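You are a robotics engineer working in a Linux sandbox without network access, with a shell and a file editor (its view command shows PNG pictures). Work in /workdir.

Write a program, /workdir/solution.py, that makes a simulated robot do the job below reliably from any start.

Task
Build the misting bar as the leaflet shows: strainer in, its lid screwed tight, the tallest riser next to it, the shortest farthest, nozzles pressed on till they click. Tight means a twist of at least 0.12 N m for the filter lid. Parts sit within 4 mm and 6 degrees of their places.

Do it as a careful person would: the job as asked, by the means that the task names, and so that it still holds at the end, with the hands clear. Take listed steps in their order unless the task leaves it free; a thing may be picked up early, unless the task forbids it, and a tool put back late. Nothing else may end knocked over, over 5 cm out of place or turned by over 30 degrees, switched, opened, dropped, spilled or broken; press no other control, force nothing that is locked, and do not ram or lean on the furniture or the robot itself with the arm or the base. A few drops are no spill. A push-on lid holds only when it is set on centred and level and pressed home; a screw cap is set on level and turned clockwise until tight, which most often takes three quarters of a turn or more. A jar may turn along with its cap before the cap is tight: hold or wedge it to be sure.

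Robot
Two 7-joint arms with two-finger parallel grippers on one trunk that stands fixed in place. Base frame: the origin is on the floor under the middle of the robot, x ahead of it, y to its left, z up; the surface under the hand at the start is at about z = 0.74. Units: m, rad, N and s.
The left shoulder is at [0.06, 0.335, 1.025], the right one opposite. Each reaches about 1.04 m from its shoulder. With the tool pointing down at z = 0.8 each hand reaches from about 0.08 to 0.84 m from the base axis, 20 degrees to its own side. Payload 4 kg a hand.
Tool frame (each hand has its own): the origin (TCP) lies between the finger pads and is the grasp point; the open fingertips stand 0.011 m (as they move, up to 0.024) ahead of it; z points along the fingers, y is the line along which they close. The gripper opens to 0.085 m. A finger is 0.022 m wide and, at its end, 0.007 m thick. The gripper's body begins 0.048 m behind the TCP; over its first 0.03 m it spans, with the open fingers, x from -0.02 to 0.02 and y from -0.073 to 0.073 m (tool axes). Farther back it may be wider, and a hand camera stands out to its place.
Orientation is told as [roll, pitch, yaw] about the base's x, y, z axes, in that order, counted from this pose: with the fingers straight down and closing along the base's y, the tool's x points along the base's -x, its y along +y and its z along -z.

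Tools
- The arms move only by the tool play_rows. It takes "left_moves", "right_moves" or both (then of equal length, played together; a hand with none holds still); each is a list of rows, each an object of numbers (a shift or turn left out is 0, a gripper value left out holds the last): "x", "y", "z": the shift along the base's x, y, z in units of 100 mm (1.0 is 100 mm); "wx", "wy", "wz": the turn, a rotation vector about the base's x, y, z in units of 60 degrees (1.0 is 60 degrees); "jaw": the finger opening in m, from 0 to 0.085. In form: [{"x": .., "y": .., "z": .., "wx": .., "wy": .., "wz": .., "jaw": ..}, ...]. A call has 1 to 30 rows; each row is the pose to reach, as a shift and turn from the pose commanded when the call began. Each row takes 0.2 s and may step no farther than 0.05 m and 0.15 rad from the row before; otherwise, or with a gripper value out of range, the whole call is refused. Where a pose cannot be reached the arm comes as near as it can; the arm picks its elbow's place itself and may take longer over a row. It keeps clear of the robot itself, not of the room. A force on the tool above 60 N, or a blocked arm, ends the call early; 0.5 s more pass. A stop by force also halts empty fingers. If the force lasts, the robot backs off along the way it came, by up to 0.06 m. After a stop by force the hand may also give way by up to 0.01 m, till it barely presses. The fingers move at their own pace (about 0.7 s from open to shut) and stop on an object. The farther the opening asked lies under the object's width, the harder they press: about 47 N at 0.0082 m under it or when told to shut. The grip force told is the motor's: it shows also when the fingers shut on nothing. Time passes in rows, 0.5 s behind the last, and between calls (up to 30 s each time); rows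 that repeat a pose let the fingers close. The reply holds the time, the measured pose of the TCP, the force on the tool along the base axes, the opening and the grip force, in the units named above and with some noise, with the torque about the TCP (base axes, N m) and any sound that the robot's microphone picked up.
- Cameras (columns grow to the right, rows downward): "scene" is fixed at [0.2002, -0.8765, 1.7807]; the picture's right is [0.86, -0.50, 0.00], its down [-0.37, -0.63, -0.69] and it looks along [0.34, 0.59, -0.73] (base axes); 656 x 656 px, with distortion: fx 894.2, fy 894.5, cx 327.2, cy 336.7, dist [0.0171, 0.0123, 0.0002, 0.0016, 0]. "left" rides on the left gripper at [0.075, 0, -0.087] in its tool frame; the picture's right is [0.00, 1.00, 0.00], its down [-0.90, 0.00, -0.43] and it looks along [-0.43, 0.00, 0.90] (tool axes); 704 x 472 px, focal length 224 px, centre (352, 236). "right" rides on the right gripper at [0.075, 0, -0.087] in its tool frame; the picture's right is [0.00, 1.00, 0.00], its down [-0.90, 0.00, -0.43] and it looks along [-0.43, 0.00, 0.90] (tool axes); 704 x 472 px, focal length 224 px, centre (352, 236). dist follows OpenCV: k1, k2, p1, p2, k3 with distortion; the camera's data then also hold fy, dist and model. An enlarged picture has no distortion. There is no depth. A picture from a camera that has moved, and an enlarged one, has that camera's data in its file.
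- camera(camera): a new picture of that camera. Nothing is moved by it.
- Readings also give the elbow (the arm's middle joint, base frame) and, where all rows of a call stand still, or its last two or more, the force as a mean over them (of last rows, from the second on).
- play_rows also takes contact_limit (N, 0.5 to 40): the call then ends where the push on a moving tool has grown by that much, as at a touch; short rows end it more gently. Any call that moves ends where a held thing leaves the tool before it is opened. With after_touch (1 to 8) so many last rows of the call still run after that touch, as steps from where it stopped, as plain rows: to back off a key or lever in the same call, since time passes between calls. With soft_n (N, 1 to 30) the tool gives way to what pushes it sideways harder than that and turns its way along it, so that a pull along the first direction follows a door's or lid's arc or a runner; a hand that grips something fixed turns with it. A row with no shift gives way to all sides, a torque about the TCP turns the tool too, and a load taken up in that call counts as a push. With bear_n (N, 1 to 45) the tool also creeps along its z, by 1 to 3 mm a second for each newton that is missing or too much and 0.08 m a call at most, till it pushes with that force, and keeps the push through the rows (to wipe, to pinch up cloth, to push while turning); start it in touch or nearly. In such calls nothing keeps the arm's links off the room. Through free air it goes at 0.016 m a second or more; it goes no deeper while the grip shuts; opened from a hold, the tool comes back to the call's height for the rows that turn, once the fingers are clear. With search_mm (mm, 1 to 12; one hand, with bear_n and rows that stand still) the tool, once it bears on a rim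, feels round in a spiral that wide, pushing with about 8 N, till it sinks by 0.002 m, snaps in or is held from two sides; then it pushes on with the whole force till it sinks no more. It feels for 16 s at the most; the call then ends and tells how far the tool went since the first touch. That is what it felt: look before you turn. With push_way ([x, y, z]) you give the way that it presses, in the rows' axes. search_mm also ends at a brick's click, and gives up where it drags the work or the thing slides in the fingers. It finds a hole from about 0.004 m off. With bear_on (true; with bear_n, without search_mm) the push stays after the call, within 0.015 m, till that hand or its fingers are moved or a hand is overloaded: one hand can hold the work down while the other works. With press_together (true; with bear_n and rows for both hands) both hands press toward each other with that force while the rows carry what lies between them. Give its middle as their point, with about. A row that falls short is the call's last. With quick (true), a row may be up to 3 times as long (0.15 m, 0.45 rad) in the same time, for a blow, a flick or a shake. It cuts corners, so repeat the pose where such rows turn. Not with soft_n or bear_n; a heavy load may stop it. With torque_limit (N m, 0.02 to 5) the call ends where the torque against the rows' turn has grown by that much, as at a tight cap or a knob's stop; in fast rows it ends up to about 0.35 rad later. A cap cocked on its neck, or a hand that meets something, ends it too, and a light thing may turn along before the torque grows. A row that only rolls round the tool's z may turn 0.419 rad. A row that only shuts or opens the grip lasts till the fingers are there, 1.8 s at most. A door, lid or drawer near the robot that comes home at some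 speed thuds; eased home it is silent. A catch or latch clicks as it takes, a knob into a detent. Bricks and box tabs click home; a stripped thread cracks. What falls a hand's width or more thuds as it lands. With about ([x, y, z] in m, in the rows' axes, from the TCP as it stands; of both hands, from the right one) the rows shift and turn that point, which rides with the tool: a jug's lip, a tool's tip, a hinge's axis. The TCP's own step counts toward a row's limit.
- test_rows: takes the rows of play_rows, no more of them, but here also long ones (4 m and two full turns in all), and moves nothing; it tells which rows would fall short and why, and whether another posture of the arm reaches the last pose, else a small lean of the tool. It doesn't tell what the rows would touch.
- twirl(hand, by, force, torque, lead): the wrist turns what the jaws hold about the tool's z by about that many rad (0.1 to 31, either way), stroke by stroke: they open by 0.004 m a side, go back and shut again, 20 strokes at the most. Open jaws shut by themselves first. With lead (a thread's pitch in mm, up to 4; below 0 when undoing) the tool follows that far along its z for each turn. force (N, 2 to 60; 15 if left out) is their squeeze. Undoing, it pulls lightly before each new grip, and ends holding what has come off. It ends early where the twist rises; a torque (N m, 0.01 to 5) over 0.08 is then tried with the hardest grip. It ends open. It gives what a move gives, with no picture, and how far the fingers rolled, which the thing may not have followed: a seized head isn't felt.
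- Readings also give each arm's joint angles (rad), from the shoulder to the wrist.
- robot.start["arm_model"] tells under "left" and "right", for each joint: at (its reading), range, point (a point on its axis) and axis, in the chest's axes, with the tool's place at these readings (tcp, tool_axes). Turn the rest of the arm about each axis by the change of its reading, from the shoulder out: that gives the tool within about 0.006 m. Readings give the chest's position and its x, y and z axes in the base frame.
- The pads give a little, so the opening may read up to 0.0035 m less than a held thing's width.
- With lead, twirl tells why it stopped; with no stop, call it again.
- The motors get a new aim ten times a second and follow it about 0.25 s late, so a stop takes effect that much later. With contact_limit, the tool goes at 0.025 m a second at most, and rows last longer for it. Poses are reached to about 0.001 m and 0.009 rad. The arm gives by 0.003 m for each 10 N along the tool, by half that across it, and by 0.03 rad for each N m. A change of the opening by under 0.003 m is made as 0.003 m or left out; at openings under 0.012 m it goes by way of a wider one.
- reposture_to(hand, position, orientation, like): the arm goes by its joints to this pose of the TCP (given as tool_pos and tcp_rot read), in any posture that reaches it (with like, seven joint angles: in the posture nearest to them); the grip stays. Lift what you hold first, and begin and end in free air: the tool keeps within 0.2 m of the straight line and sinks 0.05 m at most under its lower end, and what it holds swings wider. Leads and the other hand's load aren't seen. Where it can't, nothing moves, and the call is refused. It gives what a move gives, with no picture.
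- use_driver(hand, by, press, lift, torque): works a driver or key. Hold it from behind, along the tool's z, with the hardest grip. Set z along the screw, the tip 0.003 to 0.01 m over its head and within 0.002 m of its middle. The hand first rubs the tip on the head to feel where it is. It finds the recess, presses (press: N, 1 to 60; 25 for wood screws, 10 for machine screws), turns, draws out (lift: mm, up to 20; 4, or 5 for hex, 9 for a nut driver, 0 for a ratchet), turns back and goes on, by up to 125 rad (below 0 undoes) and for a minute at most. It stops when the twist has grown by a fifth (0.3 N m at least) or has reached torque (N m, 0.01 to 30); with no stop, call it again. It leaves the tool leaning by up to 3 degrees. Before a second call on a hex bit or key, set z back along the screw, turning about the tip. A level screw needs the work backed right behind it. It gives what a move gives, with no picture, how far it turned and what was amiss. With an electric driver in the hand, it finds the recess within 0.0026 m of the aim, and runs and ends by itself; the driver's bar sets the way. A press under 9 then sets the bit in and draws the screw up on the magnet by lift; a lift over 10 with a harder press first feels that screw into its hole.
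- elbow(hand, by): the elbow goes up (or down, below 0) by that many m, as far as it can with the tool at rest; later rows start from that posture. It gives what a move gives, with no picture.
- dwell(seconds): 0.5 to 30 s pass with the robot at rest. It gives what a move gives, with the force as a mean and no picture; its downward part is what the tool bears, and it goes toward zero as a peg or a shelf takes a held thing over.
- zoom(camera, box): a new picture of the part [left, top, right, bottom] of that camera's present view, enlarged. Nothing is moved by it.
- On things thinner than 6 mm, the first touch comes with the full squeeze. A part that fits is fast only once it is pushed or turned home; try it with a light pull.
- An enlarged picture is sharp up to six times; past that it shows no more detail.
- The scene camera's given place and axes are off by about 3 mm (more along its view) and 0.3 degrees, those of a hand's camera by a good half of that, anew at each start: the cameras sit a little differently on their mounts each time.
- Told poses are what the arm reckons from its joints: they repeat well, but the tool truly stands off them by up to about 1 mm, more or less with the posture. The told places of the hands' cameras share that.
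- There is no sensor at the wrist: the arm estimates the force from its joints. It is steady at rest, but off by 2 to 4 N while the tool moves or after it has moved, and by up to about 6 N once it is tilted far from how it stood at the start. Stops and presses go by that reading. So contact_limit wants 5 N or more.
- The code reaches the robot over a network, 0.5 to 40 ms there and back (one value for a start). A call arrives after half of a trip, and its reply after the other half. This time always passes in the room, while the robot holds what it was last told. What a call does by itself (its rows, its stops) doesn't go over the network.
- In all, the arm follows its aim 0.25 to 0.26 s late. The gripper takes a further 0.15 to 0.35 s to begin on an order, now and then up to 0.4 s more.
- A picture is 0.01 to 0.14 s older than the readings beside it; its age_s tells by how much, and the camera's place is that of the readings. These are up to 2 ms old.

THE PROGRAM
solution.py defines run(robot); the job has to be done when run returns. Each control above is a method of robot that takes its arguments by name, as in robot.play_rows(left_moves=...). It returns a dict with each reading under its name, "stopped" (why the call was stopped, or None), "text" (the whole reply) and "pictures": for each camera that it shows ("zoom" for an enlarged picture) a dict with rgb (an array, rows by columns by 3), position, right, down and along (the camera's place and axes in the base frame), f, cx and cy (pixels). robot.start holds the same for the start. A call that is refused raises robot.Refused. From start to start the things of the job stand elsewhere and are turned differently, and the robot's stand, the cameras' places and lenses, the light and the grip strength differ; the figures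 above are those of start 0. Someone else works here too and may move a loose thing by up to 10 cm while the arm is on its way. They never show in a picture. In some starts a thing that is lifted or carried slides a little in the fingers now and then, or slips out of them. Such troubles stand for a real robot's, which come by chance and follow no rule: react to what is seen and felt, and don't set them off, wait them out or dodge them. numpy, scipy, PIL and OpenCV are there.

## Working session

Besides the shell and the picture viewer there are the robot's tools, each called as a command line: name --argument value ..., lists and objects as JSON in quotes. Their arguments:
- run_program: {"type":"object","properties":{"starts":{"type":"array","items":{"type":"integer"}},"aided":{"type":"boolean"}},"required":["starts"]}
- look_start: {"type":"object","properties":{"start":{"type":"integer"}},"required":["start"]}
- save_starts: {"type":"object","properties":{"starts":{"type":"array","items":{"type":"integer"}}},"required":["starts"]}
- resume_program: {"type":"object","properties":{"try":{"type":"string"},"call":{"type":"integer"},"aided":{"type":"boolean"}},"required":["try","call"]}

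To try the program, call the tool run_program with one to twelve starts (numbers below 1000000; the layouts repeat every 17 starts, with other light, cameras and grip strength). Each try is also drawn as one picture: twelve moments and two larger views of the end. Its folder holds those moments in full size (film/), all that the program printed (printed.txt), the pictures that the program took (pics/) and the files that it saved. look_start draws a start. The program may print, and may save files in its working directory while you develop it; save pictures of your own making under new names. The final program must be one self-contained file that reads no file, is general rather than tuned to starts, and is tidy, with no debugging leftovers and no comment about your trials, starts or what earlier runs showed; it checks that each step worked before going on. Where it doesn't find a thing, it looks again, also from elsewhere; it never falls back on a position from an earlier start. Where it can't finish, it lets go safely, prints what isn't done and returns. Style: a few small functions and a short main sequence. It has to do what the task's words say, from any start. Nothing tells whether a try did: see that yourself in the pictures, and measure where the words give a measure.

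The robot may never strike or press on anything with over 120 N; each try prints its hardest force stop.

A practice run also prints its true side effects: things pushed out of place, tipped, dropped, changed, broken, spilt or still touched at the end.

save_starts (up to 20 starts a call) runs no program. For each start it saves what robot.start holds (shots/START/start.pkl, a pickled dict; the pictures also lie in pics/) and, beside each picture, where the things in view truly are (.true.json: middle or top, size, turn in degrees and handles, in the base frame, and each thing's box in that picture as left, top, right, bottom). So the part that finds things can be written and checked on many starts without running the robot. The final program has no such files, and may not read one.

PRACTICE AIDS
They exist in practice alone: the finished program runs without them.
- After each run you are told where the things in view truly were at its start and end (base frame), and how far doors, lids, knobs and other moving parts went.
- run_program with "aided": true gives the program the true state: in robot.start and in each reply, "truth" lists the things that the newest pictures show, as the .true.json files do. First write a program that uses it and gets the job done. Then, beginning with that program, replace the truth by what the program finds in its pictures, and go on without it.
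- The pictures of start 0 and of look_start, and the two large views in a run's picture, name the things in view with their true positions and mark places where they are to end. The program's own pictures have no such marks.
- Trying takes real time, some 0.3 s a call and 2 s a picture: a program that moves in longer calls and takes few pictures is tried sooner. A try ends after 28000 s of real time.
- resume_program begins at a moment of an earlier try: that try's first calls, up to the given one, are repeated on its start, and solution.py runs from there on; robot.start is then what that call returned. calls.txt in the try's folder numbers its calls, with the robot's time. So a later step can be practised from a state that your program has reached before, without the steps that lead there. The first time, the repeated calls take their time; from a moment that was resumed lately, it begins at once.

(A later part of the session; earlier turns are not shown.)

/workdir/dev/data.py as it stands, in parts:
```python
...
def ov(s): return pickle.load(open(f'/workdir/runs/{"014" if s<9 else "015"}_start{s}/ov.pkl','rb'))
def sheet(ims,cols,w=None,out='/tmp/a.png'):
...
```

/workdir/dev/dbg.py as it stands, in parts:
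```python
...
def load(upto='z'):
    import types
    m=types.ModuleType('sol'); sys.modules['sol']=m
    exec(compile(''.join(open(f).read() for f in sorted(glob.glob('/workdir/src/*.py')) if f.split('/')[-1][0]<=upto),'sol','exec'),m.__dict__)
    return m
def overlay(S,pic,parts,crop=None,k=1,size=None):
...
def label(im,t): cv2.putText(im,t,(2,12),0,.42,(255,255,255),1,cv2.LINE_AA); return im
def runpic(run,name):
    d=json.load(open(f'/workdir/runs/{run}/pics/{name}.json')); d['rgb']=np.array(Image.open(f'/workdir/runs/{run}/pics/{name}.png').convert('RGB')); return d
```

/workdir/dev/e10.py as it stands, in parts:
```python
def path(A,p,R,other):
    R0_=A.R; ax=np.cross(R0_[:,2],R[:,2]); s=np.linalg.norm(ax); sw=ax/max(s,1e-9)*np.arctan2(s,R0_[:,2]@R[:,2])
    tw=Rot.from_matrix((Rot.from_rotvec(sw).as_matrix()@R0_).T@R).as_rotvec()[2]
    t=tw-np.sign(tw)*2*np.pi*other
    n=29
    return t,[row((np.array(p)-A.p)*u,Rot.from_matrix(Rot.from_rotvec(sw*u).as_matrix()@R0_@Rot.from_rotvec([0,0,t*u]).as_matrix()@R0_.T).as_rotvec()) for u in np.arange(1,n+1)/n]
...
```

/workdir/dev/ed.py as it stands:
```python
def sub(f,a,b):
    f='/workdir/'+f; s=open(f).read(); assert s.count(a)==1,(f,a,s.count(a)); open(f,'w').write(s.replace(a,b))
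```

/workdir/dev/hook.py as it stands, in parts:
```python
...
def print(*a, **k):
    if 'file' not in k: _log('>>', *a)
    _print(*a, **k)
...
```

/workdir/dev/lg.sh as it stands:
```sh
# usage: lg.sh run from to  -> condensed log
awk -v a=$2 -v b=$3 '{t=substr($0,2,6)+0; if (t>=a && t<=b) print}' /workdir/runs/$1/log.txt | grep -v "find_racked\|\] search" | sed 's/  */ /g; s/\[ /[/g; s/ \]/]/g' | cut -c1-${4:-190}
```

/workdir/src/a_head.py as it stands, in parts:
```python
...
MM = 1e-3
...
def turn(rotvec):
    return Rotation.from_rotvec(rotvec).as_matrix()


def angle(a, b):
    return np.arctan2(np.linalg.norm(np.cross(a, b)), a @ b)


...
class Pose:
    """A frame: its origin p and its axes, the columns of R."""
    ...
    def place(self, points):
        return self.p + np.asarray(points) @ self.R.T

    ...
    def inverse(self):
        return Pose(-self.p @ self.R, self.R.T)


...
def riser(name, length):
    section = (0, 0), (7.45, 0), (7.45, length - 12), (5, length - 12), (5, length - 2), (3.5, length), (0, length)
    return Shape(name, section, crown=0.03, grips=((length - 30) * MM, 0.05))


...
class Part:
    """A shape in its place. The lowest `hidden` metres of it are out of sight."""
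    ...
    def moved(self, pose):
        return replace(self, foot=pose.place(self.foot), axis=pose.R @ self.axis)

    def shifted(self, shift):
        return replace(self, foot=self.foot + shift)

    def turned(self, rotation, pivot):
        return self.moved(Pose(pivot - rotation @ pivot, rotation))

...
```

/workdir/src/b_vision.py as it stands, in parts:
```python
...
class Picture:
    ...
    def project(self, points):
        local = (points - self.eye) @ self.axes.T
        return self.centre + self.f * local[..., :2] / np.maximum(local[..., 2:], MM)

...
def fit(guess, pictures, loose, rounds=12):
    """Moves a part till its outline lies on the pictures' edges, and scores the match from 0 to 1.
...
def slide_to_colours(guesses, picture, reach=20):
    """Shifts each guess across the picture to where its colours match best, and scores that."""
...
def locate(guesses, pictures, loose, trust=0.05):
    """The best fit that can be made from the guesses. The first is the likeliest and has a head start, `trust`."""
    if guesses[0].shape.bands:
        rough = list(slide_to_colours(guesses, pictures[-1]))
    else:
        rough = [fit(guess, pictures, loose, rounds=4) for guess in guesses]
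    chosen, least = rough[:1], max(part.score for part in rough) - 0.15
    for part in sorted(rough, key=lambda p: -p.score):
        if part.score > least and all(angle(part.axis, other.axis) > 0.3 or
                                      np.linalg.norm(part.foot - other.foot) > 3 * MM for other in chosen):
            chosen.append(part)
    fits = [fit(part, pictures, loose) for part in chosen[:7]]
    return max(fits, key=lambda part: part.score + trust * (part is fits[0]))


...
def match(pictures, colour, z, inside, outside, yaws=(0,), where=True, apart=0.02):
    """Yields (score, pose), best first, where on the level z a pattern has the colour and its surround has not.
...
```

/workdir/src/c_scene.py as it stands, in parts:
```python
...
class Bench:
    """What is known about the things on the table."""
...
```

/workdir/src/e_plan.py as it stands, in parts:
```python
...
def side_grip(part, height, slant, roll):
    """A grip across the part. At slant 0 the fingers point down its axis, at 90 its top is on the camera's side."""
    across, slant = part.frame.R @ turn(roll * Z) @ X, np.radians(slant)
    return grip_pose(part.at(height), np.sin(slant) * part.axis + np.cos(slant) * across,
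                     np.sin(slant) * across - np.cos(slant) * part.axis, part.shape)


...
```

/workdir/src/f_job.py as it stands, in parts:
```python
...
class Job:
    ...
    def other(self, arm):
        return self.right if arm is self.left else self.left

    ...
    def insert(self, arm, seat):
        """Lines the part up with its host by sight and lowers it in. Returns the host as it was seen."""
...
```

```bash
cd /workdir && cat dev/sheet.py dev/dbg.py dev/t_plan.py dev/data.py; R=runs/022_start9; python3 dev/sheet.py 4 300 $R/f041_measure_hel.jpg $R/f044_measure_hel.jpg $R/f052_measure_hel.jpg $R/f055_measure_hel.jpg $R/f062_measure_hel.jpg $R/f065_measure_hel.jpg $R/f086_measure_hel.jpg $R/f093_insert.jpg; sh dev/lg.sh 022_start9 270 385 | grep -i "measure_held\|insert\|lowered\|pushed"
```

```text
import sys,glob
from PIL import Image
def sheet(files,out='/tmp/a.png',cols=3,w=520):
    ims=[Image.open(f).convert('RGB') for f in files]
    ims=[i.resize((w,int(i.height*w/i.width))) for i in ims]
    rows=[ims[i:i+cols] for i in range(0,len(ims),cols)]
    H=sum(max(i.height for i in r) for r in rows); W=Image.new('RGB',(w*min(cols,len(ims)),H)); y=0
    for r in rows:
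        for k,i in enumerate(r): W.paste(i,(k*w,y))
        y+=max(i.height for i in r)
    W.save(out)
if __name__=='__main__':
    sheet(sys.argv[3:],cols=int(sys.argv[1]),w=int(sys.argv[2]))
import sys,pickle,glob,json,time,numpy as np,cv2
from PIL import Image
sys.path.insert(0,'/workdir/dev')
from data import ov,sheet
np.set_printoptions(precision=3,suppress=True,linewidth=200)
def load(upto='z'):
    import types
    m=types.ModuleType('sol'); sys.modules['sol']=m
    exec(compile(''.join(open(f).read() for f in sorted(glob.glob('/workdir/src/*.py')) if f.split('/')[-1][0]<=upto),'sol','exec'),m.__dict__)
    return m
def overlay(S,pic,parts,crop=None,k=1,size=None):
    im=pic.rgb.astype(np.uint8).copy()
    if k!=1: im=cv2.resize(im,None,fx=k,fy=k,interpolation=cv2.INTER_CUBIC)
    U=[]
    for p in parts:
        u=pic.project(S.outline(p,pic)[0])*k; U.append(u)
        for a in u: cv2.circle(im,(int(a[0]),int(a[1])),1,(255,255,0),-1)
    if crop:
        u=np.vstack(U); c=(u.min(0)+u.max(0))/2; h=(u.max(0)-u.min(0)).max()/2*crop
        im=cv2.getRectSubPix(im,(int(2*h),int(2*h)),(float(c[0]),float(c[1])))
    if size: im=cv2.resize(im,(size,int(size*im.shape[0]/im.shape[1])),interpolation=cv2.INTER_AREA)
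    return im
def label(im,t): cv2.putText(im,t,(2,12),0,.42,(255,255,255),1,cv2.LINE_AA); return im
def runpic(run,name):
    d=json.load(open(f'/workdir/runs/{run}/pics/{name}.json')); d['rgb']=np.array(Image.open(f'/workdir/runs/{run}/pics/{name}.png').convert('RGB')); return d
import sys; sys.path.insert(0,'/workdir/dev')
from dbg import *
S=load('e')
class FA(S.Arm):
    def __init__(s,side,c):
        s.c=c; s.pic=S.Picture(c); s.side=side; s.sign=1 if side=='left' else -1; s.shoulder=np.array([.06,.335*s.sign,1.025]); s.held=None; s.aim=None
        s.readings={side+'_tool_pos':[.55,.22 if side=='left' else -.3,1.05],side+'_tcp_rot':[0,.26,np.pi],side+'_finger_gap':.085}
    eye=property(lambda s:s.pic.eye)
    def look(s): return s.pic
    def can_follow(s,p): return True
    def zoom(s,parts):
        u=s.pic.project(np.mean([p.middle for p in parts],0))
        z=min(s.c['zooms'],key=lambda z:np.linalg.norm(s.pic.project(np.array(z['truth']['centre']))-u))
        if np.linalg.norm(s.pic.project(np.array(z['truth']['centre']))-u)>30: return s.pic
        return S.Picture(z)
def desc(g):
    if g is None: return 'NONE'
    return f"b{np.degrees(np.arctan2(g.pose.R[:,0]@g.part.axis,-g.pose.R[:,2]@g.part.axis)):.0f} t{np.degrees(S.angle(g.pose.R[:,2],-S.Z)):.0f} o{g.opening*1e3:.0f}"
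for s in map(int,sys.argv[1:] or range(17)):
    o=ov(s); L,R=FA('left',o['left']),FA('right',o['right']); B=S.Bench([L.pic,R.pic]); out=[]; t0=time.time()
    for A,seats in ((L,[S.STRAINER_SEAT,S.LID_SEAT]),(R,S.RISER_SEATS+S.NOZZLE_SEATS)):
        B.survey(A,[x.shape for x in seats])
        for seat in seats:
            H=B.having(seat.shape)
            if not H: out.append(seat.shape.name+' MISSING'); continue
            g,_=S.plan_grasp(A,B,{p:list(S.seating_grips(A,p,seat,B)) for p in H}); t=desc(g)
            if not g: g,_=S.plan_grasp(A,B,{p:list(S.shifting_grips(p)) for p in H}); t='SHIFT '+desc(g)+(f' skew{np.degrees(S.angle(g.pose.R[:,1],g.part.axis)):.0f}' if g else '')
            out.append(f'{seat.shape.name[:2]} {H[0].score:.2f} {t}'); B.loose.remove(g.part if g else H[0]); B.built[seat]=seat.depth
    print(s,'|'.join(out),round(time.time()-t0),flush=True)
import pickle,glob,numpy as np,cv2
from PIL import Image
def ov(s): return pickle.load(open(f'/workdir/runs/{"014" if s<9 else "015"}_start{s}/ov.pkl','rb'))
def sheet(ims,cols,w=None,out='/tmp/a.png'):
    ims=[np.asarray(i) for i in ims]
    ims=[np.dstack([np.clip(i*255,0,255).astype(np.uint8)]*3) if i.ndim==2 else i for i in ims]
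    if w: ims=[cv2.resize(i,(w,int(i.shape[0]*w/i.shape[1])),interpolation=cv2.INTER_AREA) for i in ims]
    h=max(i.shape[0] for i in ims); w=max(i.shape[1] for i in ims)
    S=np.zeros((h*((len(ims)-1)//cols+1),w*cols,3),np.uint8)
    for k,i in enumerate(ims): S[k//cols*h:k//cols*h+i.shape[0],k%cols*w:k%cols*w+i.shape[1]]=i
    Image.fromarray(S).save(out)
[313.3] fit#41 measure_held tall riser 0.83 foot [627.8 -19.6 846.3] tilt 0.4 err [2.3 -0.8 3.3] tilt 0
[313.3] fit#42 insert port 0.80 foot [682.4 13.4 792.2] tilt 0.0 
[315.4] fit#43 insert port 0.78 foot [682.6 13.6 790.8] tilt 0.1 
[315.4] fit#44 measure_held tall riser 0.67 foot [684.2 14.2 850.6] tilt 1.0 err [1.7 0.2 2.6] tilt 0
[321.9] lowered depth 22.4 lat [0.6 0.9] F [-1. 1.4 6.6] k 1.000
[324.7] pushed [676.8 9.8 922.4] F [-3.7 0.3 15.9] from 2.1 aim [-0.6 -0.9 -12.1] click False
[351.6] fit#52 measure_held medium riser 0.64 foot [623.3 -74.1 846.7] tilt 0.7 err [1.4 -0.7 1.7] tilt 1
[351.6] fit#53 insert port 0.77 foot [682.1 -51.7 792.] tilt 0.0 
[353.5] fit#54 insert port 0.72 foot [682.6 -51.6 789.6] tilt 0.1 
[353.5] fit#55 measure_held medium riser 0.63 foot [684.2 -49.9 849.8] tilt 2.2 err [2. -0.7 1.7] tilt 1
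[363.4] lowered depth 13.3 lat [-0.1 0.9] F [1.9 1.1 2.9] k 1.000
[369.8] pushed [675.1 -54.6 891.7] F [-1.6 0. 15.3] from 1.5 aim [0.5 -0.4 -9.9] click False
```

View /tmp/a.png

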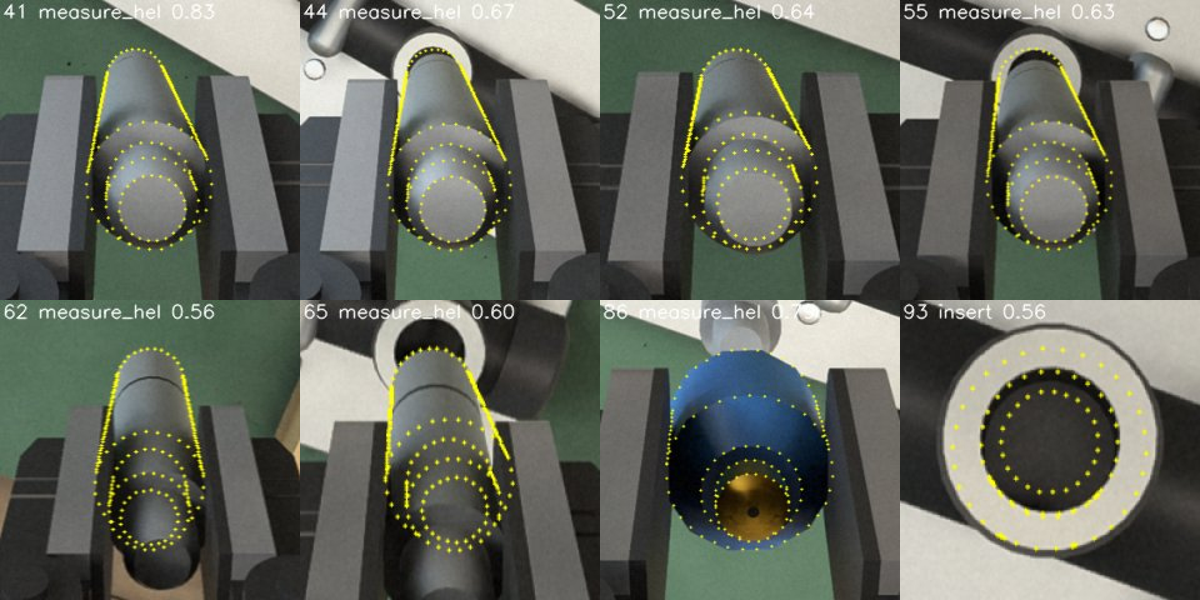

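```bash
cd /workdir && cat > dev/t_tight.py <<'EOF'
import sys; sys.path.insert(0,'/workdir/dev')
from dbg import *
S=load('e')
ims=[]
for s in range(17):
    o=ov(s); c=o['right']; p=S.Picture(c)
    L=S.Picture(o['left']); B=S.Bench([L,p])
    T=[t for t in c['truth'] if 'nozzle' in t['name']]
    print(s,'board',(B.board.p*1e3).round(),'rack',(B.rack.p*1e3).round(),[(tuple(((np.array(t['centre'])-B.rack.p)*1e3).round().astype(int)),t['tilt'],t.get('turn')) for t in T])
    u=p.project(B.rack.p+[0,-.02,-.02])
    im=cv2.getRectSubPix(p.rgb.astype(np.uint8),(170,170),(float(u[0]),float(u[1])))
    ims.append(label(cv2.resize(im,(300,300),interpolation=cv2.INTER_CUBIC),str(s)))
sheet([ims[i] for i in (2,7,8,10,11,12,14,15,16,3,4,6)],4)
EOF
python3 dev/t_tight.py | sed 's/np.int64//g; s/[()]//g'
```

```text
0 board [622. -54. 752.] rack [ 632. -268.  780.] [-73, -74, -18, 90, None, 13, -51, -18, 90, None, 53, -140, -30, 90, None]
1 board [668.  -2. 752.] rack [ 678. -218.  780.] [-94, -46, -18, 90, None, 8, -94, -18, 90, None, 50, -61, -18, 90, None]
2 board [674.  98. 752.] rack [ 684. -116.  780.] [-26, -38, -18, 90, None, 28, -41, -18, 90, None, 82, -49, -18, 90, None]
3 board [670.   0. 752.] rack [ 680. -216.  780.] [-84, -153, -29, 88, None, 6, -96, -18, 90, None, 104, -79, -17, 86, None]
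4 board [670.  -4. 752.] rack [ 680. -220.  780.] [-94, -38, -18, 90, None, 19, -42, -18, 90, None, 96, -32, -18, 90, None]
5 board [620.  98. 752.] rack [ 630. -120.  780.] [-72, -96, -18, 90, None, 21, -51, -18, 90, None, 70, -72, -14, 0, None]
6 board [668.  -4. 752.] rack [ 674. -222.  780.] [-74, -57, -18, 90, None, -1, -83, -18, 90, None, 108, -151, -30, 90, None]
7 board [622.  46. 752.] rack [ 628. -168.  780.] [-33, -41, -18, 90, None, 27, -91, -18, 90, None, 163, -104, -30, 90, None]
8 board [670.   0. 752.] rack [ 678. -218.  780.] [-21, -94, -18, 90, None, 2, -32, -18, 90, None, 75, -105, -18, 90, None]
9 board [672.  -2. 752.] rack [ 682. -218.  780.] [-122, -11, -17, 86, None, 8, -74, -14, 0, None, 89, -91, -17, 88, None]
10 board [670.  -2. 752.] rack [ 678. -218.  780.] [-82, -45, -18, 90, None, 14, -92, -18, 90, None, 108, -66, -18, 90, None]
11 board [670.  -2. 752.] rack [ 682. -218.  780.] [-45, -56, -18, 90, None, -53, -161, -29, 90, None, 50, -125, -30, 90, None]
12 board [670.  -2. 752.] rack [ 678. -216.  780.] [-95, -75, -18, 90, None, -16, -37, -18, 90, None, 95, -110, -18, 90, None]
13 board [668.  -2. 752.] rack [ 680. -218.  780.] [-17, -96, -18, 90, None, 34, -59, -18, 90, None, 108, -150, -30, 90, None]
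14 board [622.  46. 752.] rack [ 632. -168.  780.] [-65, -39, -18, 90, None, 78, -131, -29, 125, None, 158, -49, -29, 87, None]
15 board [622. -54. 752.] rack [ 630. -270.  780.] [-70, -103, -18, 90, None, 35, -147, -30, 90, None, 141, -41, -30, 90, None]
16 board [672.  -4. 752.] rack [ 678. -220.  780.] [-40, -41, -18, 90, None, 4, -52, -18, 90, None, 120, -55, -18, 90, None]
```

View /tmp/a.png

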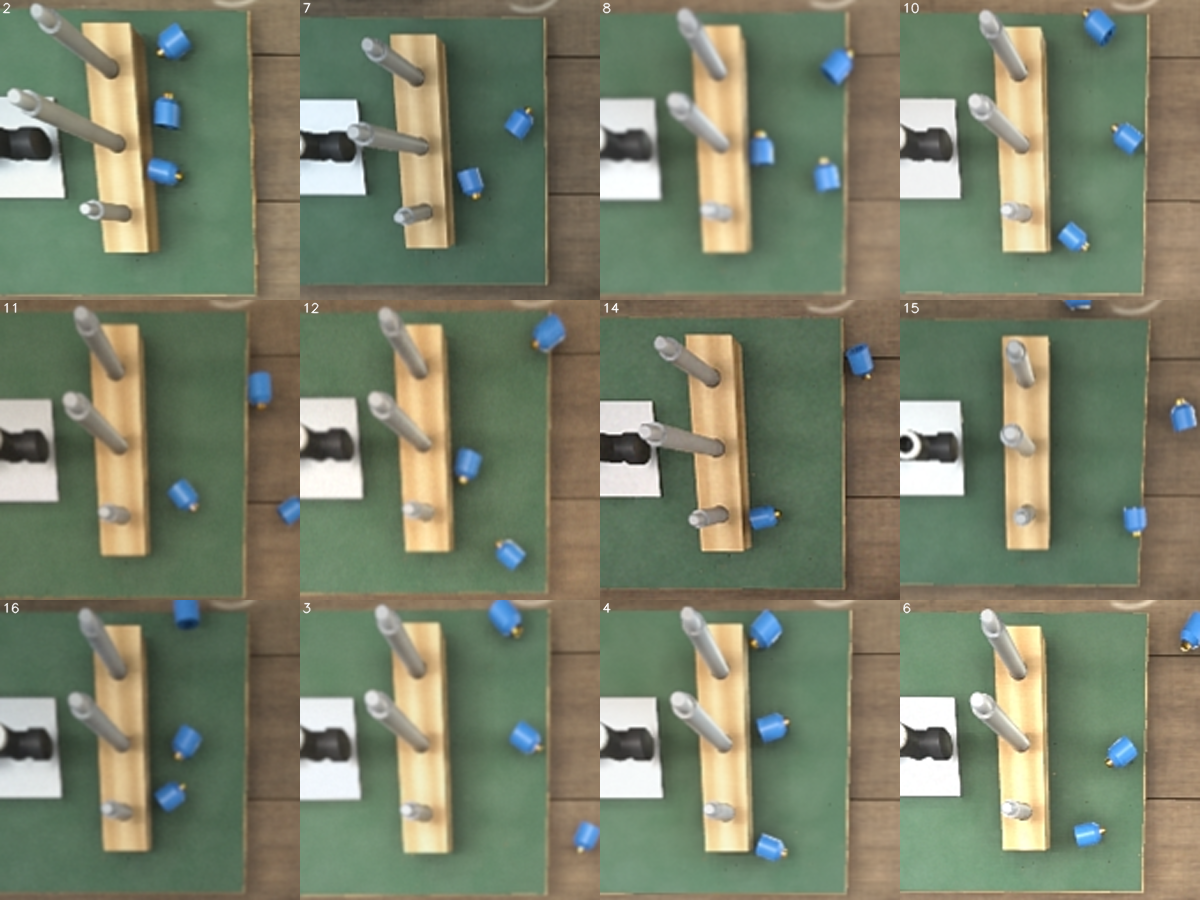

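```bash
cd /workdir && ls runs/022_start9/pics | head -12; ls runs/022_start9/pics | wc -l; cat runs/022_start9/pics/$(ls runs/022_start9/pics | grep zoom | grep json | sed -n 20p) | head -c 700; echo; for s in 0 1 5; do grep "measure_held.*riser\|insert port" runs/022_start$s/log.txt | sed 's/  */ /g' | cut -c1-130; done; python3 -c "
import json,glob
print(json.load(open(glob.glob('shots/9/pics/*scene*.true.json')[0])) if glob.glob('shots/9/pics/*scene*.true.json') else glob.glob('shots/9/*/*'))" | head -c 1500
```

```text
000_left.json
000_left.png
000_right.json
000_right.png
000_scene.json
000_scene.png
001_left.json
001_left.png
002_right.json
002_right.png
007_left.json
007_left.png
290
{"position": [0.7285, 0.0754, 1.0262], "right": [-0.3476, -0.9377, -0.0008], "down": [-0.9107, 0.3375, 0.2384], "along": [-0.2232, 0.0836, -0.9711], "f": 807.7, "cx": 344.8, "cy": 154.9, "age_s": 0.108}
[ 259.1] fit#29 measure_held tall riser 0.78 foot [578.7 -70.4 848.3] tilt 0.5 err [2.1 0.1 0.3] tilt 0
[ 259.1] fit#30 insert port 0.88 foot [633. -36.3 790.1] tilt 0.0 
[ 261.1] fit#31 insert port 0.72 foot [633.1 -36.3 788.2] tilt 0.0 
[ 261.1] fit#32 measure_held tall riser 0.80 foot [633.1 -36.8 847.5] tilt 0.3 err [2.2 0.9 0.5] tilt 1
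[ 295.8] fit#40 measure_held medium riser 0.69 foot [ 577.9 -136.5 846.9] tilt 0.6 err [ 0.6 0. -1.1] tilt 0
[ 295.8] fit#41 insert port 0.87 foot [ 633. -101.2 789.9] tilt 0.0 
[ 297.8] fit#42 insert port 0.78 foot [ 633. -101.2 787.4] tilt 0.0 
[ 297.8] fit#43 measure_held medium riser 0.71 foot [ 632.4 -101.3 848.3] tilt 0.5 err [ 1.2 0.2 -0.7] tilt 0
[ 330.3] fit#50 measure_held short riser 0.64 foot [ 578. -200. 846.5] tilt 0.3 err [ 1.1 0.2 -1.5] tilt 0
[ 330.3] fit#51 insert port 0.88 foot [ 633.3 -166.3 789.6] tilt 0.0 
[ 331.9] fit#52 insert port 0.81 foot [ 633.2 -166.2 788.2] tilt 0.0 
[ 331.9] fit#53 measure_held short riser 0.65 foot [ 632.5 -166.4 847.8] tilt 0.5 err [ 0.3 -0. -1.2] tilt 1
[ 274.6] fit#36 measure_held tall riser 0.80 foot [623.7 -17.3 845.3] tilt 0.2 err [-0.4 -0.6 1.3] tilt 0
[ 274.6] fit#37 insert port 0.81 foot [679.9 12.7 790.6] tilt 0.0 
[ 276.5] fit#38 insert port 0.81 foot [680.2 12.9 788.7] tilt 0.1 
[ 276.5] fit#39 measure_held tall riser 0.82 foot [679.6 11.4 848.5] tilt 0.1 err [-1.2 -0.5 1.5] tilt 0
[ 314.8] fit#48 measure_held medium riser 0.79 foot [618.3 -74.4 846.9] tilt 0.4 err [-1.7 -1. 1.9] tilt 0
[ 314.8] fit#49 insert port 0.78 foot [679.9 -51.9 790.9] tilt 0.1 
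[ 316.6] fit#50 insert port 0.79 foot [680.2 -51.8 789.4] tilt 0.1 
[ 316.6] fit#51 measure_held medium riser 0.81 foot [679.7 -51.5 849.1] tilt 0.2 err [-1.4 -0.4 1.1] tilt 0
[ 351.2] fit#58 measure_held short riser 0.71 foot [ 619.1 -139.3 845.7] tilt 0.6 err [-0.6 -0.5 1.7] tilt 1
[ 351.2] fit#59 insert port 0.89 foot [ 680.7 -116.6 791.5] tilt 0.0 
[ 352.8] fit#60 insert port 0.72 foot [ 680.8 -116.7 789.6] tilt 0.0 
[ 352.8] fit#61 measure_held short riser 0.73 foot [ 680.6 -117.6 849. ] tilt 0.4 err [-1.6 -0.8 0. ] tilt 1
[ 252.2] fit#39 measure_held tall riser 0.79 foot [578.9 69.3 847.5] tilt 0.2 err [-1.3 -1.8 0.5] tilt 0
[ 252.2] fit#40 insert port 0.76 foot [629. 111.6 789.8] tilt 0.0 
[ 254.2] fit#41 insert port 0.71 foot [629.5 111.9 787. ] tilt 0.0 
[ 254.2] fit#42 measure_held tall riser 0.80 foot [629.3 111.2 847.7] tilt 0.2 err [-0.9 -1.9 0.7] tilt 0
[ 292.2] fit#50 measure_held medium riser 0.78 foot [572.1 13.3 847.3] tilt 0.1 err [-0.9 -1.6 0.3] tilt 0
[ 292.2] fit#51 insert port 0.74 foot [629.1 46.9 789.3] tilt 0.0 
[ 294.1] fit#52 insert port 0.73 foot [629.5 47.1 787.2] tilt 0.0 
[ 294.1] fit#53 measure_held medium riser 0.79 foot [629.1 46.1 846.9] tilt 0.5 err [-0.8 -1.4 -0.1] tilt 1
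[ 328.2] fit#60 measure_held short riser 0.66 foot [571.6 -51. 846.1] tilt 0.5 err [-1. -2.1 0.1] tilt 0
[ 328.2] fit#61 insert port 0.87 foot [629.5 -17.9 790.2] tilt 0.0 
[ 330.0] fit#62 insert port 0.67 foot [629.6 -17.9 788.3] tilt 0.0 
[ 330.0] fit#63 measure_held short riser 0.69 foot [630.1 -17.9 847.8] tilt 0.6 err [-1.2 -2.3 -1.2] tilt 1
{'time_s': 0.0, 'things': [{'name': 'strainer', 'centre': [0.585, 0.156, 0.778], 'size': [0.029, 0.029, 0.052], 'yaw': -29.0, 'tilt': 0, 'foot_top_z': [0.752, 0.804], 'box': [272, 325, 291, 360]}, {'name': 'tall riser', 'centre': [0.68, -0.217, 0.827], 'size': [0.015, 0.015, 0.142], 'yaw': -90.0, 'tilt': 0, 'foot_top_z': [0.756, 0.898], 'box': [427, 420, 445, 494]}, {'name': 'medium riser', 'centre': [0.74, -0.217, 0.812], 'size': [0.015, 0.015, 0.112], 'yaw': -90.0, 'tilt': 0, 'foot_top_z': [0.756, 0.868], 'box': [468, 427, 486, 483]}, {'name': 'short riser', 'centre': [0.62, -0.217, 0.797], 'size': [0.015, 0.015, 0.082], 'yaw': -90.0, 'tilt': 0, 'foot_top_z': [0.756, 0.838], 'box': [385, 465, 398, 505]}, {'name': 'filter lid', 'centre': [0.705, 0.337, 0.767], 'size': [0.051, 0.051, 0.034], 'yaw': 166.0, 'tilt': 28, 'foot_top_z': [0.737, 0.796], 'box': [301, 265, 331, 289]}, {'name': 'mist nozzle', 'centre': [0.56, -0.229, 0.763], 'size': [0.021, 0.021, 0.028], 'yaw': 105.0, 'tilt': 86, 'foot_top_z': [0.748, 0.777], 'box': [337, 519, 361, 539]}, {'name': 'mist nozzle', 'centre': [0.69, -0.292, 0.766], 'size': [0.021, 0.021, 0.028], 'yaw': -90.0, 'tilt': 0, 'foot_top_z': [0.752, 0.78], 'box': [454, 526, 473, 550]}, {'name': 'mist nozzle', 'centre': [0.771, -0.309, 0.763], 'size': [0.021, 0.021, 0.028], 'yaw': -11.0, 'tilt': 88, 'foot_top_z': [0.749, 0.776], 'box': [519, 521, 540, 546]}, {'name': 'mist manifold', 'centre': [0.68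, 0.0, 0.789], 'size': [0.303, 0.09, 0.075], 'yaw
```

```bash
cd /workdir && cat > dev/t_hand.py <<'EOF'
import sys,re; sys.path.insert(0,'/workdir/dev')
from dbg import *
S=load('e'); MM=1e-3
def cases(run):
    """in-hand riser pictures: (picture, tool pose, true middle, shape)"""
    L=open(f'/workdir/runs/{run}/log.txt').read().splitlines()
    calls=[l.split() for l in open(f'/workdir/runs/{run}/calls.txt')]
    zt=[float(c[1]) for c in calls if len(c)>3 and c[3]=='zoom']
    zf=sorted(glob.glob(f'/workdir/runs/{run}/pics/*_zoom.json'))
    for l in L:
        m=re.match(r'\[ *([\d.]+)\].*measure_held (\w+) riser ([\d.]+) foot \[(.*?)\] tilt ([\d.]+) err \[(.*?)\] tilt (\d+)',l)
        if not m: continue
        t=float(m[1]); shape=[r for r in S.RISERS if r.name.startswith(m[2])][0]
        foot=np.array(m[4].split(),float)*MM; err=np.array(m[6].split(),float)*MM
        c=[runpic(run,f.split('/')[-1][:-5]) for f,tt in zip(zf,zt) if t-.1<=tt<t+1.3]
        yield t,shape,foot,err,float(m[5]),int(m[7]),c
if __name__=='__main__':
    print(open('/workdir/runs/022_start9/calls.txt').read().count('zoom'), len(glob.glob('/workdir/runs/022_start9/pics/*_zoom.json')))
    for t,shape,foot,err,tl,tt,c in cases('022_start9'): print(t,shape.name,[round(x['f']) for x in c])
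EOF
python3 dev/t_hand.py; ls runs/022_start9/pics | grep -c zoom; ls runs/022_start9/pics | sed -n 13,30p | tr '\n' ' '
```

```text
124 124
313.3 tall riser [860, 1323]
315.4 tall riser [1323, 874]
351.6 medium riser [820, 1323]
353.5 medium riser [1323, 840]
394.5 short riser [622, 1323]
396.1 short riser [1323, 653]
248
008_right.json 008_right.png 012_left.json 012_left.png 013_zoom.json 013_zoom.png 014_zoom.json 014_zoom.png 015_zoom.json 015_zoom.png 016_zoom.json 016_zoom.png 017_zoom.json 017_zoom.png 018_zoom.json 018_zoom.png 019_zoom.json 019_zoom.png 
```

```bash
cd /workdir && cat > dev/t_hand2.py <<'EOF'
import sys; sys.path.insert(0,'/workdir/dev')
from t_hand import *
ims=[]
for run in ('022_start9','022_start0'):
  for t,shape,foot,err,tl,tt,c in cases(run):
    d=min(c,key=lambda x:x['f']); p=S.Picture(d)
    cam=S.Pose(p.eye,p.axes.T)
    mount=S.Pose(np.array([.075,0,-.087]),np.array([[0,1,0],[-.9,0,-.4359],[-.4359,0,.9]]).T)
    tool=cam@mount.inverse()
    # as grasped: slant 12
    g=S.side_grip(S.Part(shape,0*S.Z,S.Z),shape.grips[0],12,0)
    guess=S.Part(shape,0*S.Z,S.Z).moved(g.inverse()).moved(tool)
    pivot=tool.place([0,0,.012]); step=min(.15,5*MM/np.linalg.norm(guess.foot-pivot))
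    out=[]
    for loose in (S.FREE,(2*MM,2*MM,5*MM,.03)):
        f=S.fit(guess,[p],loose); out.append(f"{f.score:.2f} d{((f.foot-guess.foot)*1e3).round(1)} a{np.degrees(S.angle(f.axis,guess.axis)):.1f}")
    print(t,shape.name,out)
    if run=='022_start9' and t>350: ims+= [overlay(S,p,[guess],1.3,size=300),overlay(S,p,[f],1.3,size=300)]
sheet(ims,4)
EOF
python3 dev/t_hand2.py
```

```text
313.3 tall riser ['0.30 d[-1.7  1.1  2.3] a1.2', '0.30 d[-0.4  1.6  1.2] a0.9']
315.4 tall riser ['0.33 d[-5.5 -2.   3.2] a2.9', '0.33 d[-1.7 -0.1 -0.1] a0.8']
351.6 medium riser ['0.32 d[-2.2  0.9  2.6] a1.9', '0.32 d[-0.2  1.2  0.9] a1.0']
353.5 medium riser ['0.33 d[-2.8 -1.7  5.3] a2.7', '0.32 d[ 0.3 -0.8  3.2] a0.7']
394.5 short riser ['0.50 d[ 1.6 -1.3  7.5] a2.5', '0.46 d[ 0.9 -1.5  4.3] a1.7']
396.1 short riser ['0.51 d[ 1.1 -1.6  7.7] a2.2', '0.47 d[ 0.7 -1.8  4.6] a1.7']
259.1 tall riser ['0.76 d[-1.1 -0.9  1.5] a0.5', '0.79 d[-1.1 -0.9  1.3] a0.4']
261.1 tall riser ['0.81 d[-1.3 -1.   0.8] a0.4', '0.81 d[-1.2 -1.   0.9] a0.4']
295.8 medium riser ['0.49 d[7.9 2.3 7.7] a1.6', '0.52 d[5.7 0.3 1.5] a2.2']
297.8 medium riser ['0.50 d[7.7 2.3 7.4] a1.5', '0.50 d[5.8 0.6 1.7] a2.2']
330.3 short riser ['0.51 d[ 4.4  1.  13.9] a5.0', '0.41 d[ 2.7 -0.1  3.1] a1.6']
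331.9 short riser ['0.46 d[ 4.4  1.4 14.5] a4.9', '0.47 d[ 0.9 -0.7  4.8] a2.3']
```

View /tmp/a.png

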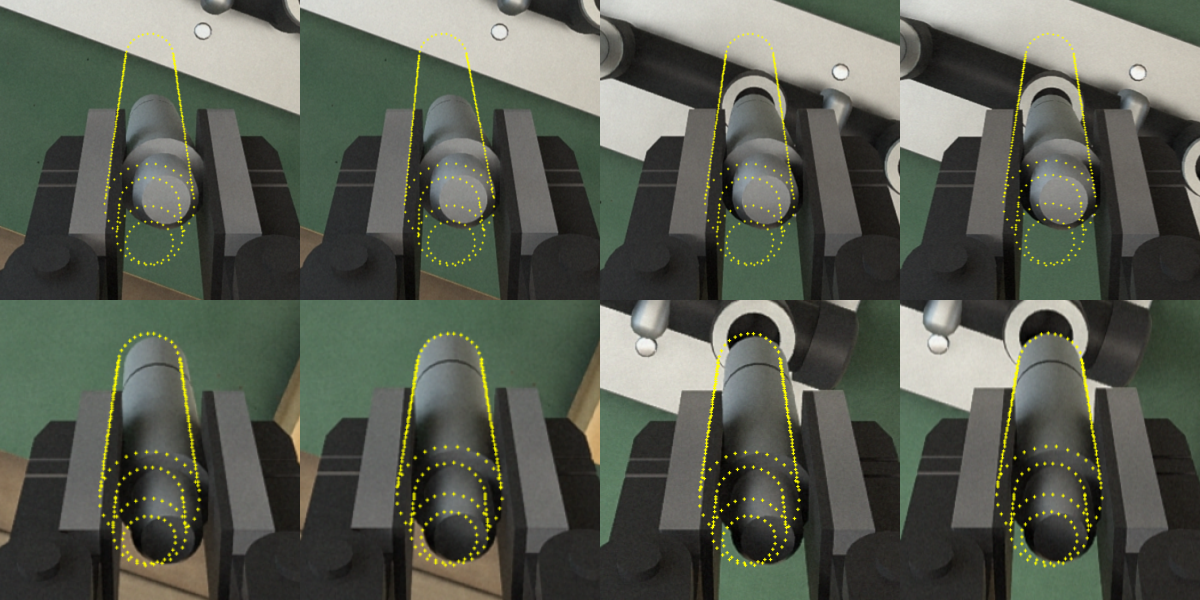

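```bash
cd /workdir && cat > dev/t_hand2.py <<'EOF'
import sys; sys.path.insert(0,'/workdir/dev')
from t_hand import *
from dataclasses import replace
ims=[]
for run in ('022_start9','022_start0','022_start1','022_start5'):
  for t,shape,foot,err,tl,tt,c in cases(run):
    if 'short' not in shape.name or not c: continue
    d=min(c,key=lambda x:x['f']); p=S.Picture(d)
    cam=S.Pose(p.eye,p.axes.T)
    mount=S.Pose(np.array([.075,0,-.087]),np.array([[0,1,0],[-.9,0,-.4359],[-.4359,0,.9]]).T)
    tool=cam@mount.inverse(); out=[]
    for extra in ((),((7.45,23),),((7.45,22.6),(7.45,23.4))):
        sh=replace(shape,section=shape.section[:2]+extra+shape.section[2:])
        g=S.side_grip(S.Part(sh,0*S.Z,S.Z),shape.grips[0],12,0)
        load=S.Part(sh,0*S.Z,S.Z).moved(g.inverse()).moved(tool)
        pivot=tool.place([0,0,.012]); step=min(.15,5*MM/np.linalg.norm(load.foot-pivot))
        guesses=[load.shifted(sl*MM*load.axis).turned(S.turn(k*step*tool.R[:,1]),pivot) for sl in (0,-4,4,-8,8,-12) for k in (0,1,-1,2,-2,3,-3,4,-4)]
        f=S.locate(guesses,[p],S.FREE,.01); f0=S.fit(load,[p],S.FREE); out.append(f"{f.score:.2f}/{f0.score:.2f} d{((f.foot-load.foot)*1e3).round(0)} a{np.degrees(S.angle(f.axis,load.axis)):.1f}/{np.degrees(S.angle(f0.axis,load.axis)):.1f}")
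    print(run[-1],t,*out,sep=' | ')
    ims+= [overlay(S,p,[f],1.2,size=300)]
sheet(ims[:8],4)
EOF
python3 dev/t_hand2.py
```

```text
9 | 394.5 | 0.56/0.50 d[ 0. -2.  2.] a5.3/2.5 | 0.55/0.52 d[ 0. -2.  2.] a5.1/2.6 | 0.53/0.53 d[ 1. -1.  7.] a2.6/2.6
9 | 396.1 | 0.52/0.51 d[ 7.  3. -1.] a2.2/2.2 | 0.51/0.52 d[ 1. -2.  6.] a2.4/2.2 | 0.53/0.54 d[ 1. -2.  6.] a2.4/2.2
0 | 330.3 | 0.64/0.51 d[ 8.  3. -1.] a11.2/5.0 | 0.65/0.51 d[ 8.  3. -1.] a11.3/5.0 | 0.67/0.53 d[ 8.  3. -1.] a11.2/1.9
0 | 331.9 | 0.65/0.46 d[ 7.  3. -1.] a11.2/4.9 | 0.66/0.47 d[ 8.  3. -1.] a11.4/6.1 | 0.66/0.52 d[ 8.  3. -1.] a11.4/1.1
1 | 351.2 | 0.72/0.72 d[-1. -1. -1.] a0.8/0.8 | 0.72/0.72 d[-1. -1. -1.] a0.7/0.7 | 0.73/0.73 d[-1. -0. -0.] a0.7/0.7
1 | 352.8 | 0.73/0.73 d[-1. -1. -1.] a0.7/0.8 | 0.73/0.72 d[-1. -1. -1.] a0.7/0.7 | 0.72/0.72 d[-1. -1. -1.] a0.7/0.7
5 | 328.2 | 0.65/0.66 d[-0. -1. -1.] a0.7/0.7 | 0.67/0.67 d[ 0. -1. -1.] a0.6/0.6 | 0.67/0.67 d[ 0. -1. -1.] a0.6/0.6
5 | 330.0 | 0.69/0.52 d[-0. -1. -2.] a0.5/0.7 | 0.69/0.52 d[-0. -1. -2.] a0.4/0.4 | 0.69/0.56 d[-0. -1. -2.] a0.4/0.8
```

View /tmp/a.png

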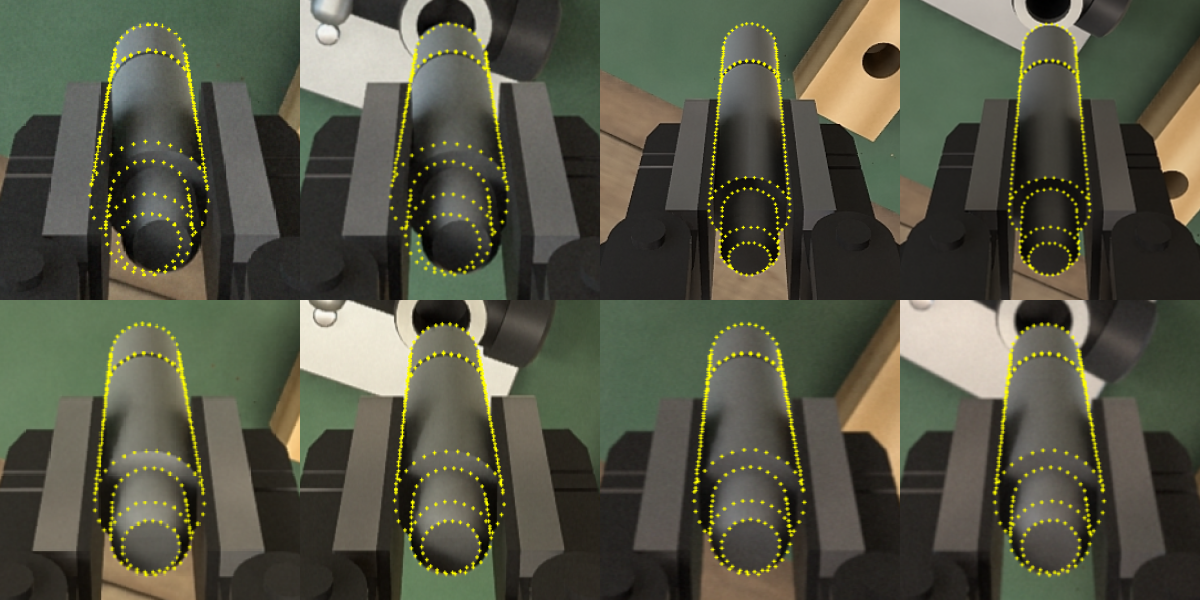

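```bash
cd /workdir && cat > dev/p1.py <<'EOF'
import sys; sys.path.insert(0,'dev')
from ed import sub
sub('src/a_head.py','''    section = (0, 0), (7.45, 0), (7.45, length - 12), (5, length - 12), (5, length - 2), (3.5, length), (0, length)
''','''    section = ((0, 0), (7.45, 0), (7.45, 22.6), (7.45, 23.4), (7.45, length - 12), (5, length - 12), (5, length - 2),
               (3.5, length), (0, length))
''')
sub('src/b_vision.py','''    if guesses[0].shape.bands:
        rough = list(slide_to_colours(guesses, pictures[-1]))
    else:
        rough = [fit(guess, pictures, loose, rounds=4) for guess in guesses]
    chosen, least = rough[:1], max(part.score for part in rough) - 0.15
    for part in sorted(rough, key=lambda p: -p.score):
        if part.score > least and all(angle(part.axis, other.axis) > 0.3 or
                                      np.linalg.norm(part.foot - other.foot) > 3 * MM for other in chosen):
''','''    if guesses[0].shape.bands:
        rough, apart = list(slide_to_colours(guesses, pictures[-1])), 3 * MM
    else:
        rough, apart = [fit(guess, pictures, loose, rounds=4) for guess in guesses], MM
    chosen, least = rough[:1], max(part.score for part in rough) - 0.15
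    for part in sorted(rough, key=lambda p: -p.score):
        if part.score > least and all(angle(part.axis, other.axis) > 0.3 or
                                      np.linalg.norm(part.middle - other.middle) > apart for other in chosen):
''')
EOF
cat dev/ed.py; python3 dev/p1.py; cat > dev/t_hand2.py <<'EOF'
import sys; sys.path.insert(0,'/workdir/dev')
from t_hand import *
from dataclasses import replace
ims=[]
for run in ('022_start9','022_start0','022_start1','022_start5'):
  for t,shape,foot,err,tl,tt,c in cases(run):
    if not c: continue
    d=min(c,key=lambda x:x['f']); p=S.Picture(d)
    cam=S.Pose(p.eye,p.axes.T)
    mount=S.Pose(np.array([.075,0,-.087]),np.array([[0,1,0],[-.9,0,-.4359],[-.4359,0,.9]]).T)
    tool=cam@mount.inverse(); out=[]
    sl=min((0,12,25),key=lambda s:abs(s-np.degrees(S.angle(tool.R[:,2],-S.Z))))
    g=S.side_grip(S.Part(shape,0*S.Z,S.Z),shape.grips[0],sl,0)
    load=S.Part(shape,0*S.Z,S.Z).moved(g.inverse()).moved(tool)
    pivot=tool.place([0,0,.012]); step=min(.15,5*MM/np.linalg.norm(load.foot-pivot))
    for lats in ((0,),(0,1.5,-1.5)):
        t0=time.time()
        guesses=[load.shifted(sl*MM*load.axis+la*MM*tool.R[:,1]).turned(S.turn(k*step*tool.R[:,1]),pivot) for la in lats for sl in (0,-4,4,-8,-12) for k in (0,1,-1,2,-2,3,-3)]
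        f=S.locate(guesses,[p],S.FREE,.02); out.append(f"{f.score:.2f} d{(tool.R.T@(f.foot-load.foot)*1e3).round(1)} a{np.degrees(S.angle(f.axis,load.axis)):.1f} {time.time()-t0:.1f}s")
    print(run[-1],t,shape.name[:2],*out,sep=' | ')
EOF
python3 dev/t_hand2.py
```

```text
def sub(f,a,b):
    f='/workdir/'+f; s=open(f).read(); assert s.count(a)==1,(f,a,s.count(a)); open(f,'w').write(s.replace(a,b))
9 | 313.3 | ta | 0.60 d[ 1.1  1.5 -5.6] a1.2 0.5s | 0.80 d[-1.7  1.4  0.3] a0.5 1.0s
9 | 315.4 | ta | 0.59 d[-1.   0.9  0.3] a1.2 0.5s | 0.66 d[-0.7  0.8  1.1] a0.7 1.0s
9 | 351.6 | me | 0.59 d[ 2.5  1.3 -6.3] a1.6 0.4s | 0.66 d[-1.8  1.1  3. ] a0.8 0.8s
9 | 353.5 | me | 0.56 d[ 6.9 -0.7 -3.7] a1.8 0.4s | 0.63 d[0.8 0.4 1.7] a1.5 0.9s
9 | 394.5 | sh | 0.53 d[ 2.2  1.7 -6.8] a2.6 0.4s | 0.53 d[ 2.2  1.7 -6.8] a2.6 0.8s
9 | 396.1 | sh | 0.53 d[ 1.7  1.9 -5.7] a2.4 0.4s | 0.53 d[ 1.7  1.9 -5.7] a2.4 0.8s
0 | 259.1 | ta | 0.78 d[-0.9  0.2 -1.4] a0.3 0.5s | 0.78 d[-0.9  0.2 -1.4] a0.3 1.0s
0 | 261.1 | ta | 0.79 d[-1.1  0.2 -1. ] a0.3 0.5s | 0.79 d[-1.1  0.2 -1. ] a0.3 1.0s
0 | 295.8 | me | 0.71 d[-3.3  1.6 -0.1] a1.1 0.3s | 0.71 d[-3.3  1.6 -0.1] a1.1 0.8s
0 | 297.8 | me | 0.72 d[-3.4  1.5 -0.1] a1.1 0.3s | 0.72 d[-3.4  1.5 -0.1] a1.1 0.8s
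0 | 330.3 | sh | 0.66 d[-2.3  1.1  0. ] a0.8 0.3s | 0.66 d[-2.3  1.1  0. ] a0.8 0.8s
0 | 331.9 | sh | 0.65 d[-2.4  1.1  0.3] a0.7 0.3s | 0.65 d[-2.4  1.1  0.3] a0.7 0.8s
1 | 274.6 | ta | 0.69 d[-2.6  0.8  4.3] a0.1 0.4s | 0.75 d[-2.2  0.8  3.3] a0.2 0.9s
1 | 276.5 | ta | 0.64 d[-3.7  0.6  8.6] a0.6 0.3s | 0.64 d[-3.7  0.6  8.6] a0.6 0.9s
1 | 314.8 | me | 0.78 d[-0.7  1.2 -0.4] a0.5 0.3s | 0.78 d[-0.7  1.2 -0.4] a0.5 0.7s
1 | 316.6 | me | 0.59 d[ 3.7 -0.5  4.2] a3.4 0.4s | 0.59 d[ 3.7 -0.5  4.2] a3.4 0.8s
1 | 351.2 | sh | 0.73 d[-1.1  0.1  0.3] a0.7 0.3s | 0.73 d[-1.1  0.1  0.3] a0.7 0.7s
1 | 352.8 | sh | 0.72 d[-1.4  0.2  0.6] a0.7 0.3s | 0.72 d[-1.4  0.2  0.6] a0.7 0.8s
5 | 252.2 | ta | 0.64 d[-2.2  0.5  5.4] a0.3 0.4s | 0.64 d[-2.2  0.5  5.4] a0.3 0.8s
5 | 254.2 | ta | 0.67 d[-0.6  0.6  1. ] a0.2 0.4s | 0.63 d[-0.9  0.6  1.8] a0.2 0.8s
5 | 292.2 | me | 0.59 d[-2.3  0.2  5.7] a0.6 0.3s | 0.59 d[-2.3  0.2  5.7] a0.6 0.7s
5 | 294.1 | me | 0.76 d[-0.8  0.4  0.8] a0.6 0.3s | 0.76 d[-0.9  0.4  0.9] a0.6 0.7s
5 | 328.2 | sh | 0.67 d[-0.4  0.8  0.7] a0.6 0.3s | 0.67 d[-0.4  0.8  0.7] a0.6 0.7s
5 | 330.0 | sh | 0.69 d[-0.8  0.8  1.5] a0.4 0.3s | 0.69 d[-0.8  0.8  1.5] a0.4 0.7s
```

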